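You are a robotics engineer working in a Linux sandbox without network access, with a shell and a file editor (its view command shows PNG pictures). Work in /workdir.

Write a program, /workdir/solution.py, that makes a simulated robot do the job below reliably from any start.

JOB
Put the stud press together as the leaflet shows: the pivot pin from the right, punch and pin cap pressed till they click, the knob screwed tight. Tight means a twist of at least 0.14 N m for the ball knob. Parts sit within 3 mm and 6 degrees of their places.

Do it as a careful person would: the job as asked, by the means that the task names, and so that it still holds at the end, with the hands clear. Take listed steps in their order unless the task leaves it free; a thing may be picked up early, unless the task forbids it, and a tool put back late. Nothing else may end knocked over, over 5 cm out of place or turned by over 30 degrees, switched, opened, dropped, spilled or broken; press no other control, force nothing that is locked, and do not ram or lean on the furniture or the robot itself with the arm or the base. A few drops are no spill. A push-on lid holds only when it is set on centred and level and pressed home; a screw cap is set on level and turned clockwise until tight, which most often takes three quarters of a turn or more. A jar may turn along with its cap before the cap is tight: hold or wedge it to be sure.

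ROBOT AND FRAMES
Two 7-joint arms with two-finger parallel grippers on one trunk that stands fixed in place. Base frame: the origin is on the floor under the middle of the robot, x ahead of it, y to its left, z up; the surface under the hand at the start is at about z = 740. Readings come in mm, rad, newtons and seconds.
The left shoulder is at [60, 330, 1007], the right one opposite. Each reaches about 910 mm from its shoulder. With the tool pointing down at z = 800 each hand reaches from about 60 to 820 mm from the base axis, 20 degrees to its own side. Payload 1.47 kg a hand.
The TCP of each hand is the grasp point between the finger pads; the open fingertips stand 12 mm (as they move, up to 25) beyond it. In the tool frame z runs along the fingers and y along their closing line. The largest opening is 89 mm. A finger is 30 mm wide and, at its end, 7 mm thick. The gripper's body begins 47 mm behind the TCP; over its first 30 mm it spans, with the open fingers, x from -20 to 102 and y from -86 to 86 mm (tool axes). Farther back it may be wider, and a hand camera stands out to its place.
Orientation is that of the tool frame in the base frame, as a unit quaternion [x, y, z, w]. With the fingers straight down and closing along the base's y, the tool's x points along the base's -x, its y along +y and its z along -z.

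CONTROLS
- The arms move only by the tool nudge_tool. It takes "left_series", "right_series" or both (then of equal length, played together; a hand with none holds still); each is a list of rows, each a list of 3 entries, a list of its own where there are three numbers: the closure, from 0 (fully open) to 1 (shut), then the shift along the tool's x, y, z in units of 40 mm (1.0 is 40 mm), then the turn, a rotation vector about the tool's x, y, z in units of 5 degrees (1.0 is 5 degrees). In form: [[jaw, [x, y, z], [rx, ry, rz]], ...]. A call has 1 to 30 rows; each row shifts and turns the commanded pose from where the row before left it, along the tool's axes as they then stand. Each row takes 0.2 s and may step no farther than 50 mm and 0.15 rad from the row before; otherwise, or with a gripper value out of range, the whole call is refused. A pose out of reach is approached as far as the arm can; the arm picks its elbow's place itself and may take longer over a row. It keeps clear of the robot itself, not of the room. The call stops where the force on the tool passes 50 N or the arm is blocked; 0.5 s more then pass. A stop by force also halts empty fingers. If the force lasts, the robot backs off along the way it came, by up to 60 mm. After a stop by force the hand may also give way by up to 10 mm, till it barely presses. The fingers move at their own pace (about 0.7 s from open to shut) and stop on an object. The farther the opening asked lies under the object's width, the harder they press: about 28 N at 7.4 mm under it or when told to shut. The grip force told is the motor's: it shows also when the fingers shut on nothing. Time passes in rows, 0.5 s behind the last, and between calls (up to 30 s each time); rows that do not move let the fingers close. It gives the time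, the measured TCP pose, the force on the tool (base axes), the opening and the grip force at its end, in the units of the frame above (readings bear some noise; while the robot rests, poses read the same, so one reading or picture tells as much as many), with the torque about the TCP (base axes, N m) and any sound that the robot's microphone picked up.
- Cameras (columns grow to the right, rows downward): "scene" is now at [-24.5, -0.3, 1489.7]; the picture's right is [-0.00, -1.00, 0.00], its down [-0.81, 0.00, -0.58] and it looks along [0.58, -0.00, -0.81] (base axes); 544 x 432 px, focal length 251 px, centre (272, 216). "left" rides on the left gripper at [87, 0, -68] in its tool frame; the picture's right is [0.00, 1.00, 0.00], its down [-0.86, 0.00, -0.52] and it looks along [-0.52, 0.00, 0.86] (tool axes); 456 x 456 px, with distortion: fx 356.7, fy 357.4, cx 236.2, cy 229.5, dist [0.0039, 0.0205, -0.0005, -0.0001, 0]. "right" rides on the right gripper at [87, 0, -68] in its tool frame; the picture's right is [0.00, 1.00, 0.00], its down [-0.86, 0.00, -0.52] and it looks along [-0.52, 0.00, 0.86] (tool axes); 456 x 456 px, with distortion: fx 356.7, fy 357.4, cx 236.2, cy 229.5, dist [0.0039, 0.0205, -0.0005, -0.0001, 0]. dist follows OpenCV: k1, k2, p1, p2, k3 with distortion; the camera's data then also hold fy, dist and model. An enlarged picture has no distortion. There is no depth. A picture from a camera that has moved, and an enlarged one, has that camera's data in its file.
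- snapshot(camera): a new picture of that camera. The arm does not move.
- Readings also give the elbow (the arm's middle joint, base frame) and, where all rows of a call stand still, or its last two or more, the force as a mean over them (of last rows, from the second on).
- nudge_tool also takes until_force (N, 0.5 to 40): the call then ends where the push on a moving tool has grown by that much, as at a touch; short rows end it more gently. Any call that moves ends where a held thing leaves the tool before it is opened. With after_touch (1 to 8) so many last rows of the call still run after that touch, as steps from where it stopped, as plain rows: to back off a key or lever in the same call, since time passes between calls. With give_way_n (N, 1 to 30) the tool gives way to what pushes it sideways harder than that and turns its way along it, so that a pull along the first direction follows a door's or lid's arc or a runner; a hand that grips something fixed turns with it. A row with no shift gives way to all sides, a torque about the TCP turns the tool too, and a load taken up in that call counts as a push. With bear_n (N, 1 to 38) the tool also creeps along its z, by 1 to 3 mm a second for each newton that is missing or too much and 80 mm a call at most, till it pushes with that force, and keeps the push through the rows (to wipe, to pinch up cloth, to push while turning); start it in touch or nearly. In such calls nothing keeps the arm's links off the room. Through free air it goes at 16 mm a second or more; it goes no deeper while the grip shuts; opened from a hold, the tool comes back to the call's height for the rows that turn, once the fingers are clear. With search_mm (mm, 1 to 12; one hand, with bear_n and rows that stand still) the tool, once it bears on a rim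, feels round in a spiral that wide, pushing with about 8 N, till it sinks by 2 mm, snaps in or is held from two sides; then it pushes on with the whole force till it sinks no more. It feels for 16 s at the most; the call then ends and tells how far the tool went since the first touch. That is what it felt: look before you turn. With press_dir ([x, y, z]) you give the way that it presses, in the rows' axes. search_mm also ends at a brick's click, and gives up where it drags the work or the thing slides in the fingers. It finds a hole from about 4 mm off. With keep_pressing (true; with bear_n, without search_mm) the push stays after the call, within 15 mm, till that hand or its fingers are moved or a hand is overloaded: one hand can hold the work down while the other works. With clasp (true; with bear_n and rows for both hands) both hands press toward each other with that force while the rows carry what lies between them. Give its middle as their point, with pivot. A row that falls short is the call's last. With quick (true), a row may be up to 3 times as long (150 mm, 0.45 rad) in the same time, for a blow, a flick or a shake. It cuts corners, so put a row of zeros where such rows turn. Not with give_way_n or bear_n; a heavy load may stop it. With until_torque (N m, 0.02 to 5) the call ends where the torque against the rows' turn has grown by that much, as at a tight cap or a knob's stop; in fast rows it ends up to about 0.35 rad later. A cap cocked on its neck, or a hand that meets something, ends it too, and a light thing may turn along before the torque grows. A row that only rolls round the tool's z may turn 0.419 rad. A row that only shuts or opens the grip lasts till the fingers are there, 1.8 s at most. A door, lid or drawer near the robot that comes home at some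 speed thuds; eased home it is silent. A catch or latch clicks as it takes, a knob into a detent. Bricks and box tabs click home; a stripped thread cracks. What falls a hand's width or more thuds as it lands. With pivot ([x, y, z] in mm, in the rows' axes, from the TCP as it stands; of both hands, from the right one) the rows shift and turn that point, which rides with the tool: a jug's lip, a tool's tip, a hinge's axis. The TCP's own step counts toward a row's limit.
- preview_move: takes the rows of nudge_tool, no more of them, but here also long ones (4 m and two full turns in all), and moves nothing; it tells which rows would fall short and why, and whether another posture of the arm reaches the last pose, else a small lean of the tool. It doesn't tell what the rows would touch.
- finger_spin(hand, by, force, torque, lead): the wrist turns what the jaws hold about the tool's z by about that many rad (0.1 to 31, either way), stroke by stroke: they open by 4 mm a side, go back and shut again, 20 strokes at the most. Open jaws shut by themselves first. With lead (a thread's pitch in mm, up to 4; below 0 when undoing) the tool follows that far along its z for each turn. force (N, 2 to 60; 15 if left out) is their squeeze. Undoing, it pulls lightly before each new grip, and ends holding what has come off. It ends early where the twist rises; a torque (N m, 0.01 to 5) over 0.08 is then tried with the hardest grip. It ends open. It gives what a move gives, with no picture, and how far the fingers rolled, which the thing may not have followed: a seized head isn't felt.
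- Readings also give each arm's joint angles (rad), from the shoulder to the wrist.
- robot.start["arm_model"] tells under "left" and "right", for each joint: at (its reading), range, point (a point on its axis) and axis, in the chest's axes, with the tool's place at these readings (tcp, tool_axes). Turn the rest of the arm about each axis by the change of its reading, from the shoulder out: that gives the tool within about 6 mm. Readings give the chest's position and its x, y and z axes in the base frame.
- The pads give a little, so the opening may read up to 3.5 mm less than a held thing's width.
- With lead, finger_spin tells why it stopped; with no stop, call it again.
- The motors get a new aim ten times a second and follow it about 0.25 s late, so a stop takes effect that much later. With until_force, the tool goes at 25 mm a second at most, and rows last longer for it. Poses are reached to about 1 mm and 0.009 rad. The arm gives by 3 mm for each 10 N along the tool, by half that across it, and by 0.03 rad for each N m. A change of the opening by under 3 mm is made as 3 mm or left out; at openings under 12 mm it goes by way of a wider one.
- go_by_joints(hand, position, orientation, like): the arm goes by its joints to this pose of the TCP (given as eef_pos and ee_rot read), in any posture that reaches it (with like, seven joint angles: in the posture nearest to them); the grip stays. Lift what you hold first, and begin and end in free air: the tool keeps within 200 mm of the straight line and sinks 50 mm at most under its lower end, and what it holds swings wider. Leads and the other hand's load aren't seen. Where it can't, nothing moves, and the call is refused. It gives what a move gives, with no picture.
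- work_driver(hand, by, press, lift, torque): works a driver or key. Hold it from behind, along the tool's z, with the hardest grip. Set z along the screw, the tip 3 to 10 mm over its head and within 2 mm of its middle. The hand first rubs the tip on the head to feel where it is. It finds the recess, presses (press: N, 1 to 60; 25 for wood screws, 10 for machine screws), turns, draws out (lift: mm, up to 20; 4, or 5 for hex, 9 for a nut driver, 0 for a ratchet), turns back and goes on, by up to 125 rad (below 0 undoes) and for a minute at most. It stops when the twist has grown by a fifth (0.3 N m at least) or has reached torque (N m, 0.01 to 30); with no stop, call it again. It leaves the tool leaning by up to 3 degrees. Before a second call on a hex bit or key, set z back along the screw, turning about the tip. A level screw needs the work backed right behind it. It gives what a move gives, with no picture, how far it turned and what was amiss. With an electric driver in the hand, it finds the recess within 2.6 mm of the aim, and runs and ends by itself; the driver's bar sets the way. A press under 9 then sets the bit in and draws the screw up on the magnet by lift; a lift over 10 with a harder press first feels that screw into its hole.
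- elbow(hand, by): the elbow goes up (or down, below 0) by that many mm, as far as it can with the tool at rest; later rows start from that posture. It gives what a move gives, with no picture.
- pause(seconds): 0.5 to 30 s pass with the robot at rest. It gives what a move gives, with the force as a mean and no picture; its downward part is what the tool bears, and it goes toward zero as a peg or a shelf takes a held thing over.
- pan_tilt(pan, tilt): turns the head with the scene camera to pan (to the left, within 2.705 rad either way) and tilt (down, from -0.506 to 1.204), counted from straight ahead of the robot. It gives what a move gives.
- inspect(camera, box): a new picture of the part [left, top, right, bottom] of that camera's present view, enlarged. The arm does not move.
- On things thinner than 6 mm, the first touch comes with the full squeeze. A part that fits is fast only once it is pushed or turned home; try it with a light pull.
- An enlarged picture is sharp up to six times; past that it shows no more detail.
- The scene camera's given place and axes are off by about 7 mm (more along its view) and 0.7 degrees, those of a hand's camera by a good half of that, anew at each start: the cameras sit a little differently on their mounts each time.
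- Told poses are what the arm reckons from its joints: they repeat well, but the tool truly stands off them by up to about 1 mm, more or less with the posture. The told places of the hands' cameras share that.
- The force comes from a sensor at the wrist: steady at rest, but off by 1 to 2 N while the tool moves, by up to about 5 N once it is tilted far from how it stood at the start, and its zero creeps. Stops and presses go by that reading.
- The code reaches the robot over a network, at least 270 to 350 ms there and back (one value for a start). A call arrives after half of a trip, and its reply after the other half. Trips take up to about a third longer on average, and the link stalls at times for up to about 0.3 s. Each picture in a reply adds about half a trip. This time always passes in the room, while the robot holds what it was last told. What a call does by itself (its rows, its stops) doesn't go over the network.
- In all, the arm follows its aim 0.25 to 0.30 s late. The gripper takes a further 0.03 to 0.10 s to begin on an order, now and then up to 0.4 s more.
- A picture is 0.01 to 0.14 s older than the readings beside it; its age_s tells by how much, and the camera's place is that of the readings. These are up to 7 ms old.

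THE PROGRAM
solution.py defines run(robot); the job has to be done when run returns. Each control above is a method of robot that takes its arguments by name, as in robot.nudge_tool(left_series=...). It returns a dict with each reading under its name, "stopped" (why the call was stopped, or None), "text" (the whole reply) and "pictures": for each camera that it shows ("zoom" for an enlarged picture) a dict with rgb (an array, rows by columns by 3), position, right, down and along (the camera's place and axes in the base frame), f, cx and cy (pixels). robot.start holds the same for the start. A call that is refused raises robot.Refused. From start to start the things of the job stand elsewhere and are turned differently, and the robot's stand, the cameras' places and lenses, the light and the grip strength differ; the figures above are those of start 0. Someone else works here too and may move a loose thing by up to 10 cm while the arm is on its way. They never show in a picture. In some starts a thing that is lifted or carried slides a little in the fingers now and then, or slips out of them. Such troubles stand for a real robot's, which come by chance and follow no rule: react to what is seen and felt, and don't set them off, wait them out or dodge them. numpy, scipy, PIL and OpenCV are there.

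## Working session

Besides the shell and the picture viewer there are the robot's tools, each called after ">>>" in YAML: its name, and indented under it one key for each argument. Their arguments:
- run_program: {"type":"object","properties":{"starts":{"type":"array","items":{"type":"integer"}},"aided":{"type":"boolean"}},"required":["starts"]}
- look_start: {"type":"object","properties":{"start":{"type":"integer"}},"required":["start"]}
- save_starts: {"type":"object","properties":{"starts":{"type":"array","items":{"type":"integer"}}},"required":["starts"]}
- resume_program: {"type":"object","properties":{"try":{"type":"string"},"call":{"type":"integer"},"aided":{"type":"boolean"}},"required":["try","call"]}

Start 0 reads:
time: 0.0
left_eef_pos: [380.9, 89.7, 1120.7]
left_ee_rot: [0.0, 1.0, 0.0, 0.0]
left_ft_force: [0.0, 0.0, 0.0]
left_ft_torque: [0.0, 0.0, 0.0]
left_grip_width: 88.8
left_gripper_force: 0.1
left_joint angles: [0.667, -0.246, -0.019, 1.857, -0.005, 1.531, -2.494]
left_elbow: [44.9, 342.9, 1304.1]
right_eef_pos: [343.2, -188.7, 1112.9]
right_ee_rot: [-0.001, 1.0, 0.0, 0.0]
right_ft_force: [0.0, 0.0, 0.0]
right_ft_torque: [0.0, 0.0, 0.0]
right_grip_width: 88.8
right_gripper_force: 0.0
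right_joint angles: [1.11, -0.609, -0.435, 2.105, -0.244, 1.6, -2.403]
right_elbow: [23.1, -455.0, 1274.8]
chest position: [0.1, 0.2, 1006.9]
chest axes: [[1.0, 0.0004, 0.0], [-0.0004, 1.0, 0.0], [0.0, 0.0, 1.0]]
head pan, tilt: [-0.005, 0.949]
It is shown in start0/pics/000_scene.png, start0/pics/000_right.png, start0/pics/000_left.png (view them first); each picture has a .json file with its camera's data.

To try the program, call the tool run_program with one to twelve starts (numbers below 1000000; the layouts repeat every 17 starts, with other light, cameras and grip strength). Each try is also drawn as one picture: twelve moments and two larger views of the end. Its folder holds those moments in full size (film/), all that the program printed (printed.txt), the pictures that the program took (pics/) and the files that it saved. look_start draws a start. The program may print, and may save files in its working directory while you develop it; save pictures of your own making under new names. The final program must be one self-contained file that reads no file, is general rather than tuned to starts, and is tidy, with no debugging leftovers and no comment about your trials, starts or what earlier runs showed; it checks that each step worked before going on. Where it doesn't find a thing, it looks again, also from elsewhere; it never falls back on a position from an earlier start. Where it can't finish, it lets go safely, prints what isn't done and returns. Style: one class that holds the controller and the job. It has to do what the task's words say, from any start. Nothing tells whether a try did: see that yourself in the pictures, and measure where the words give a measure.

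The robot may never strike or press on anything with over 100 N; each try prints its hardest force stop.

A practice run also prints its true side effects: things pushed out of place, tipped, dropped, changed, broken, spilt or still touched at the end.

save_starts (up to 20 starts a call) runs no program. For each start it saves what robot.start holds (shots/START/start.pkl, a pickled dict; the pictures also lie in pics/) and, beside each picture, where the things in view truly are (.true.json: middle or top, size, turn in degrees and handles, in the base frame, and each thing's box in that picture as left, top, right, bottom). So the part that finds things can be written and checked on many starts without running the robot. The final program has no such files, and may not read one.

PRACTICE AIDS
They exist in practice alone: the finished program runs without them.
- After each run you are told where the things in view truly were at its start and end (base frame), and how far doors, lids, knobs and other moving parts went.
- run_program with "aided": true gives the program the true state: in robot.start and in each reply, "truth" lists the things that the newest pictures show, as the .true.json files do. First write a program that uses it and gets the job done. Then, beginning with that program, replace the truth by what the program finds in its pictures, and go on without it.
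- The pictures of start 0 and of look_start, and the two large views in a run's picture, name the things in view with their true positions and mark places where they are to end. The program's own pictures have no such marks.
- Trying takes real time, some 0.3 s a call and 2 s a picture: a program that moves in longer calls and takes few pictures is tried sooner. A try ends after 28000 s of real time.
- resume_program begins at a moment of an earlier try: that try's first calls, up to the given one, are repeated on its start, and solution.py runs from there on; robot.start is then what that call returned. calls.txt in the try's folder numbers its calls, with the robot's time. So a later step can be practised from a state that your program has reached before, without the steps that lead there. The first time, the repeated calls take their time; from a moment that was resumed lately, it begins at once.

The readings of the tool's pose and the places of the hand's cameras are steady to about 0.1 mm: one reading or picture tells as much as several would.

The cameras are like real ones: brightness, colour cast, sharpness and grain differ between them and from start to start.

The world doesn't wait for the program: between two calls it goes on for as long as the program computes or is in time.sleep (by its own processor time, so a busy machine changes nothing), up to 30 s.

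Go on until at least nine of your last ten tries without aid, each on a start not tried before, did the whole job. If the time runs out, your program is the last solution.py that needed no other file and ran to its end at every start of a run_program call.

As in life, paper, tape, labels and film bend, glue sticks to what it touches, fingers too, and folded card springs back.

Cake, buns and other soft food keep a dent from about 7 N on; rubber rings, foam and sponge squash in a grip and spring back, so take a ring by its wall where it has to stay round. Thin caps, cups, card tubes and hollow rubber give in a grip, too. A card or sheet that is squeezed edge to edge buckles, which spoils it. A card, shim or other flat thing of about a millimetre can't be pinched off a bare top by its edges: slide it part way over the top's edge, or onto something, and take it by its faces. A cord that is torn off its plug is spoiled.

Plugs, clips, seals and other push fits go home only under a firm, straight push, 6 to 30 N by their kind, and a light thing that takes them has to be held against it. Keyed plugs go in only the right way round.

```bash
cd /workdir; ls -laR . | head -50; cat start0/pics/*.json
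```

```text
.:
total 16
drwxr-xr-x  4 agent agent 4096 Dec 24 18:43 .
drwxr-xr-x 22 root  root  4096 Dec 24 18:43 ..
drwxr-xr-x  2 agent agent 4096 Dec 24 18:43 pics
drwxr-xr-x  3 agent agent 4096 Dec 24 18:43 start0

./pics:
total 8
drwxr-xr-x 2 agent agent 4096 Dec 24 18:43 .
drwxr-xr-x 4 agent agent 4096 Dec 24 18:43 ..

./start0:
total 12
drwxr-xr-x 3 agent agent 4096 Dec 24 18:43 .
drwxr-xr-x 4 agent agent 4096 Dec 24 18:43 ..
drwxr-xr-x 2 agent agent 4096 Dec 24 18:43 pics

./start0/pics:
total 880
drwxr-xr-x 2 agent agent   4096 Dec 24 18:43 .
drwxr-xr-x 3 agent agent   4096 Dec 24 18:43 ..
-rw-r--r-- 1 agent agent    273 Jan  1  1970 000_left.json
-rw-r--r-- 1 agent agent 293154 Jan  1  1970 000_left.png
-rw-r--r-- 1 agent agent    274 Jan  1  1970 000_right.json
-rw-r--r-- 1 agent agent 274918 Jan  1  1970 000_right.png
-rw-r--r-- 1 agent agent    193 Jan  1  1970 000_scene.json
-rw-r--r-- 1 agent agent 304565 Jan  1  1970 000_scene.png
{"position": [294.9, 88.7, 1189.0], "right": [-0.0002, 1.0, -0.0005], "down": [0.8557, 0.0005, 0.5175], "along": [0.5175, -0.0003, -0.8557], "f": 356.7, "cx": 236.2, "cy": 229.5, "fy": 357.4, "dist": [0.0039, 0.0205, -0.0005, -0.0001, 0], "model": "radial", "age_s": 0.116}{"position": [255.9, -189.6, 1180.4], "right": [-0.0014, 1.0, -0.0007], "down": [0.8558, 0.0016, 0.5173], "along": [0.5173, 0.0002, -0.8558], "f": 356.7, "cx": 236.2, "cy": 229.5, "fy": 357.4, "dist": [0.0039, 0.0205, -0.0005, -0.0001, 0], "model": "radial", "age_s": 0.084}{"position": [-24.5, -0.3, 1489.7], "right": [-0.0043, -1.0, 0.0], "down": [-0.8129, 0.0035, -0.5824], "along": [0.5824, -0.0025, -0.8129], "f": 251.2, "cx": 272.0, "cy": 216.0, "age_s": 0.093}
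```

View /workdir/start0/pics/000_scene.png

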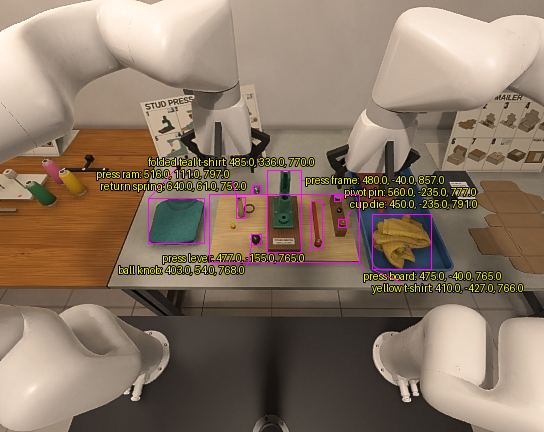

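View /workdir/start0/pics/000_right.png

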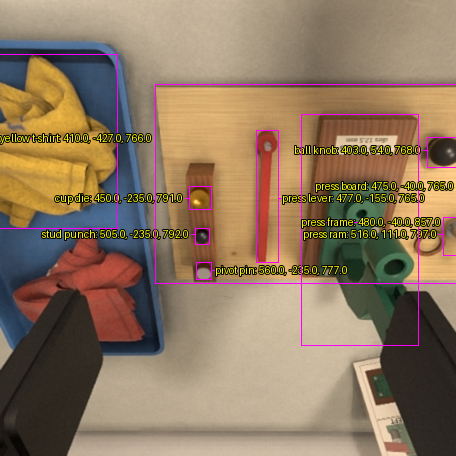

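View /workdir/start0/pics/000_left.png

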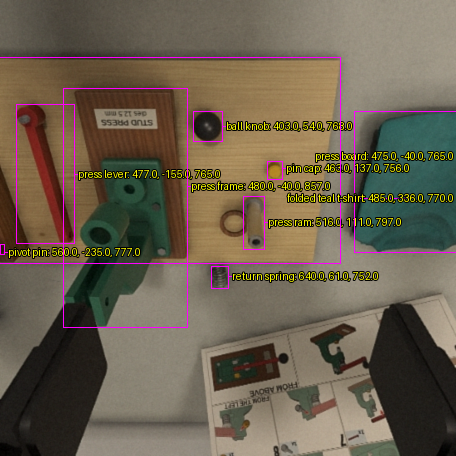

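>>> save_starts:
  starts: [0,1,2,3,4,5,6,7,8,9,10,11,12,13,14,15,16]

```text
shots/0: start.pkl, pics/000_scene.true.json, pics/000_right.true.json, pics/000_left.true.json
shots/1: start.pkl, pics/000_scene.true.json, pics/000_right.true.json, pics/000_left.true.json
shots/2: start.pkl, pics/000_scene.true.json, pics/000_right.true.json, pics/000_left.true.json
shots/3: start.pkl, pics/000_scene.true.json, pics/000_right.true.json, pics/000_left.true.json
shots/4: start.pkl, pics/000_scene.true.json, pics/000_right.true.json, pics/000_left.true.json
shots/5: start.pkl, pics/000_scene.true.json, pics/000_right.true.json, pics/000_left.true.json
shots/6: start.pkl, pics/000_scene.true.json, pics/000_right.true.json, pics/000_left.true.json
shots/7: start.pkl, pics/000_scene.true.json, pics/000_right.true.json, pics/000_left.true.json
shots/8: start.pkl, pics/000_scene.true.json, pics/000_right.true.json, pics/000_left.true.json
shots/9: start.pkl, pics/000_scene.true.json, pics/000_right.true.json, pics/000_left.true.json
shots/10: start.pkl, pics/000_scene.true.json, pics/000_right.true.json, pics/000_left.true.json
shots/11: start.pkl, pics/000_scene.true.json, pics/000_right.true.json, pics/000_left.true.json
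shots/12: start.pkl, pics/000_scene.true.json, pics/000_right.true.json, pics/000_left.true.json
shots/13: start.pkl, pics/000_scene.true.json, pics/000_right.true.json, pics/000_left.true.json
shots/14: start.pkl, pics/000_scene.true.json, pics/000_right.true.json, pics/000_left.true.json
shots/15: start.pkl, pics/000_scene.true.json, pics/000_right.true.json, pics/000_left.true.json
shots/16: start.pkl, pics/000_scene.true.json, pics/000_right.true.json, pics/000_left.true.json
```

```bash
cd /workdir; ls shots shots/0 shots/0/pics; cat shots/0/pics/*.true.json; nproc; free -g; python3 -c "import cv2, scipy, numpy; print(cv2.__version__, scipy.__version__, numpy.__version__)"; python3 --version; pip list 2>/dev/null
```

```text
shots:
0
1
10
11
12
13
14
15
16
2
3
4
5
6
7
8
9

shots/0:
pics
start.pkl

shots/0/pics:
000_left.json
000_left.png
000_left.true.json
000_right.json
000_right.png
000_right.true.json
000_scene.json
000_scene.png
000_scene.true.json
{"time_s": 0.0, "things": [{"name": "cup die", "centre": [450.0, -235.0, 791.0], "size": [24.0, 24.0, 24.0], "yaw": -90.0, "tilt": 0, "foot_top_z": [779.0, 803.0]}, {"name": "return spring", "centre": [640.0, 61.0, 752.0], "size": [26.0, 26.0, 26.0], "yaw": -87.0, "tilt": 90, "foot_top_z": [737.0, 768.0], "box": [211, 266, 228, 288]}, {"name": "press ram", "centre": [516.0, 111.0, 797.0], "size": [28.0, 28.0, 96.0], "yaw": -79.0, "tilt": 0, "foot_top_z": [749.0, 845.0], "box": [243, 196, 264, 249]}, {"name": "press lever", "centre": [477.0, -155.0, 765.0], "size": [24.0, 187.0, 32.0], "yaw": -90.0, "tilt": 0, "foot_top_z": [749.0, 781.0], "box": [16, 104, 74, 243]}, {"name": "pivot pin", "centre": [560.0, -235.0, 777.0], "size": [20.0, 20.0, 53.0], "yaw": 90.0, "tilt": 180, "foot_top_z": [751.0, 804.0], "box": [0, 244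, 4, 254]}, {"name": "stud punch", "centre": [505.0, -235.0, 792.0], "size": [18.0, 18.0, 25.0], "yaw": -90.0, "tilt": 0, "foot_top_z": [780.0, 805.0]}, {"name": "pin cap", "centre": [463.0, 137.0, 756.0], "size": [18.0, 18.0, 15.0], "yaw": -43.0, "tilt": 0, "foot_top_z": [749.0, 764.0], "box": [267, 161, 282, 179]}, {"name": "ball knob", "centre": [403.0, 54.0, 768.0], "size": [34.0, 34.0, 39.0], "yaw": -170.0, "tilt": 0, "foot_top_z": [749.0, 788.0], "box": [193, 111, 222, 141]}, {"name": "press frame", "centre": [480.0, -40.0, 857.0], "size": [110.0, 230.0, 217.0], "yaw": -90.0, "tilt": 0, "foot_top_z": [749.0, 966.0], "box": [63, 88, 187, 327]}, {"name": "press board", "centre": [475.0, -40.0, 765.0], "size": [490.0, 280.0, 51.0], "yaw": -90.0, "tilt": 0, "foot_top_z": [740.0, 791.0], "box": [-2, 57, 340, 263]}, {"name": "yellow t-shirt", "centre": [410.0, -427.0, 766.0], "corners": [[303.0, -410.0, 752.0], [429.0, -534.0, 757.0], [517.0, -482.0, 754.0], [412.0, -337.0, 770.0]], "top_z": 805.0, "own_corners": [[466.0, -382.0, 760.0], [464.0, -414.0, 745.0], [407.0, -399.0, 745.0], [464.0, -531.0, 745.0]], "lies_open": 0.23, "neck": [376.0, -443.0, 748.0]}, {"name": "folded teal t-shirt", "centre": [485.0, 336.0, 770.0], "size": [180.0, 199.0, 20.0], "yaw": -89.0, "tilt": 0, "foot_top_z": [760.0, 781.0], "box": [354, 111, 473, 252]}]}{"time_s": 0.0, "things": [{"name": "cup die", "centre": [450.0, -235.0, 791.0], "size": [24.0, 24.0, 24.0], "yaw": -90.0, "tilt": 0, "foot_top_z": [779.0, 803.0], "box": [189, 186, 211, 209]}, {"name": "return spring", "centre": [640.0, 61.0, 752.0], "size": [26.0, 26.0, 26.0], "yaw": -87.0, "tilt": 90, "foot_top_z": [737.0, 768.0]}, {"name": "press ram", "centre": [516.0, 111.0, 797.0], "size": [28.0, 28.0, 96.0], "yaw": -79.0, "tilt":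 0, "foot_top_z": [749.0, 845.0], "box": [443, 217, 473, 255]}, {"name": "press lever", "centre": [477.0, -155.0, 765.0], "size": [24.0, 187.0, 32.0], "yaw": -90.0, "tilt": 0, "foot_top_z": [749.0, 781.0], "box": [256, 130, 278, 262]}, {"name": "pivot pin", "centre": [560.0, -235.0, 777.0], "size": [20.0, 20.0, 53.0], "yaw": 90.0, "tilt": 180, "foot_top_z": [751.0, 804.0], "box": [196, 262, 211, 279]}, {"name": "stud punch", "centre": [505.0, -235.0, 792.0], "size": [18.0, 18.0, 25.0], "yaw": -90.0, "tilt": 0, "foot_top_z": [780.0, 805.0], "box": [195, 228, 209, 244]}, {"name": "pin cap", "centre": [463.0, 137.0, 756.0], "size": [18.0, 18.0, 15.0], "yaw": -43.0, "tilt": 0, "foot_top_z": [749.0, 764.0]}, {"name": "ball knob", "centre": [403.0, 54.0, 768.0], "size": [34.0, 34.0, 39.0], "yaw": -170.0, "tilt": 0, "foot_top_z": [749.0, 788.0], "box": [427, 137, 462, 167]}, {"name": "press frame", "centre": [480.0, -40.0, 857.0], "size": [110.0, 230.0, 217.0], "yaw": -90.0, "tilt": 0, "foot_top_z": [749.0, 966.0], "box": [301, 114, 418, 345]}, {"name": "press board", "centre": [475.0, -40.0, 765.0], "size": [490.0, 280.0, 51.0], "yaw": -90.0, "tilt": 0, "foot_top_z": [740.0, 791.0], "box": [155, 84, 474, 283]}, {"name": "yellow t-shirt", "centre": [410.0, -427.0, 766.0], "corners": [[303.0, -410.0, 752.0], [429.0, -534.0, 757.0], [517.0, -482.0, 754.0], [412.0, -337.0, 770.0]], "top_z": 805.0, "own_corners": [[466.0, -382.0, 760.0], [464.0, -414.0, 745.0], [407.0, -399.0, 745.0], [464.0, -531.0, 745.0]], "lies_open": 0.23, "neck": [376.0, -443.0, 748.0], "box": [-2, 54, 117, 228]}, {"name": "folded teal t-shirt", "centre": [485.0, 336.0, 770.0], "size": [180.0, 199.0, 20.0], "yaw": -89.0, "tilt": 0, "foot_top_z": [760.0, 781.0]}]}{"time_s": 0.0, "things": [{"name": "cup die",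 "centre": [450.0, -235.0, 791.0], "size": [24.0, 24.0, 24.0], "yaw": -90.0, "tilt": 0, "foot_top_z": [779.0, 803.0], "box": [338, 219, 346, 227]}, {"name": "return spring", "centre": [640.0, 61.0, 752.0], "size": [26.0, 26.0, 26.0], "yaw": -87.0, "tilt": 90, "foot_top_z": [737.0, 768.0], "box": [253, 185, 260, 194]}, {"name": "press ram", "centre": [516.0, 111.0, 797.0], "size": [28.0, 28.0, 96.0], "yaw": -79.0, "tilt": 0, "foot_top_z": [749.0, 845.0], "box": [236, 197, 245, 218]}, {"name": "press lever", "centre": [477.0, -155.0, 765.0], "size": [24.0, 187.0, 32.0], "yaw": -90.0, "tilt": 0, "foot_top_z": [749.0, 781.0], "box": [311, 201, 322, 248]}, {"name": "pivot pin", "centre": [560.0, -235.0, 777.0], "size": [20.0, 20.0, 53.0], "yaw": 90.0, "tilt": 180, "foot_top_z": [751.0, 804.0], "box": [334, 195, 340, 201]}, {"name": "stud punch", "centre": [505.0, -235.0, 792.0], "size": [18.0, 18.0, 25.0], "yaw": -90.0, "tilt": 0, "foot_top_z": [780.0, 805.0]}, {"name": "pin cap", "centre": [463.0, 137.0, 756.0], "size": [18.0, 18.0, 15.0], "yaw": -43.0, "tilt": 0, "foot_top_z": [749.0, 764.0]}, {"name": "ball knob", "centre": [403.0, 54.0, 768.0], "size": [34.0, 34.0, 39.0], "yaw": -170.0, "tilt": 0, "foot_top_z": [749.0, 788.0], "box": [251, 234, 261, 245]}, {"name": "press frame", "centre": [480.0, -40.0, 857.0], "size": [110.0, 230.0, 217.0], "yaw": -90.0, "tilt": 0, "foot_top_z": [749.0, 966.0], "box": [267, 170, 301, 252]}, {"name": "press board", "centre": [475.0, -40.0, 765.0], "size": [490.0, 280.0, 51.0], "yaw": -90.0, "tilt": 0, "foot_top_z": [740.0, 791.0], "box": [209, 194, 359, 262]}, {"name": "yellow t-shirt", "centre": [410.0, -427.0, 766.0], "corners": [[303.0, -410.0, 752.0], [429.0, -534.0, 757.0], [517.0, -482.0, 754.0], [412.0, -337.0, 770.0]], "top_z": 805.0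, "own_corners": [[466.0, -382.0, 760.0], [464.0, -414.0, 745.0], [407.0, -399.0, 745.0], [464.0, -531.0, 745.0]], "lies_open": 0.23, "neck": [376.0, -443.0, 748.0], "box": [372, 214, 431, 269]}, {"name": "folded teal t-shirt", "centre": [485.0, 336.0, 770.0], "size": [180.0, 199.0, 20.0], "yaw": -89.0, "tilt": 0, "foot_top_z": [760.0, 781.0], "box": [148, 198, 204, 243]}]}2
               total        used        free      shared  buff/cache   available
Mem:               3           0           3           0           0           3
Swap:              0           0           0
4.12.0 1.16.1 2.3.5
Python 3.13.15
```

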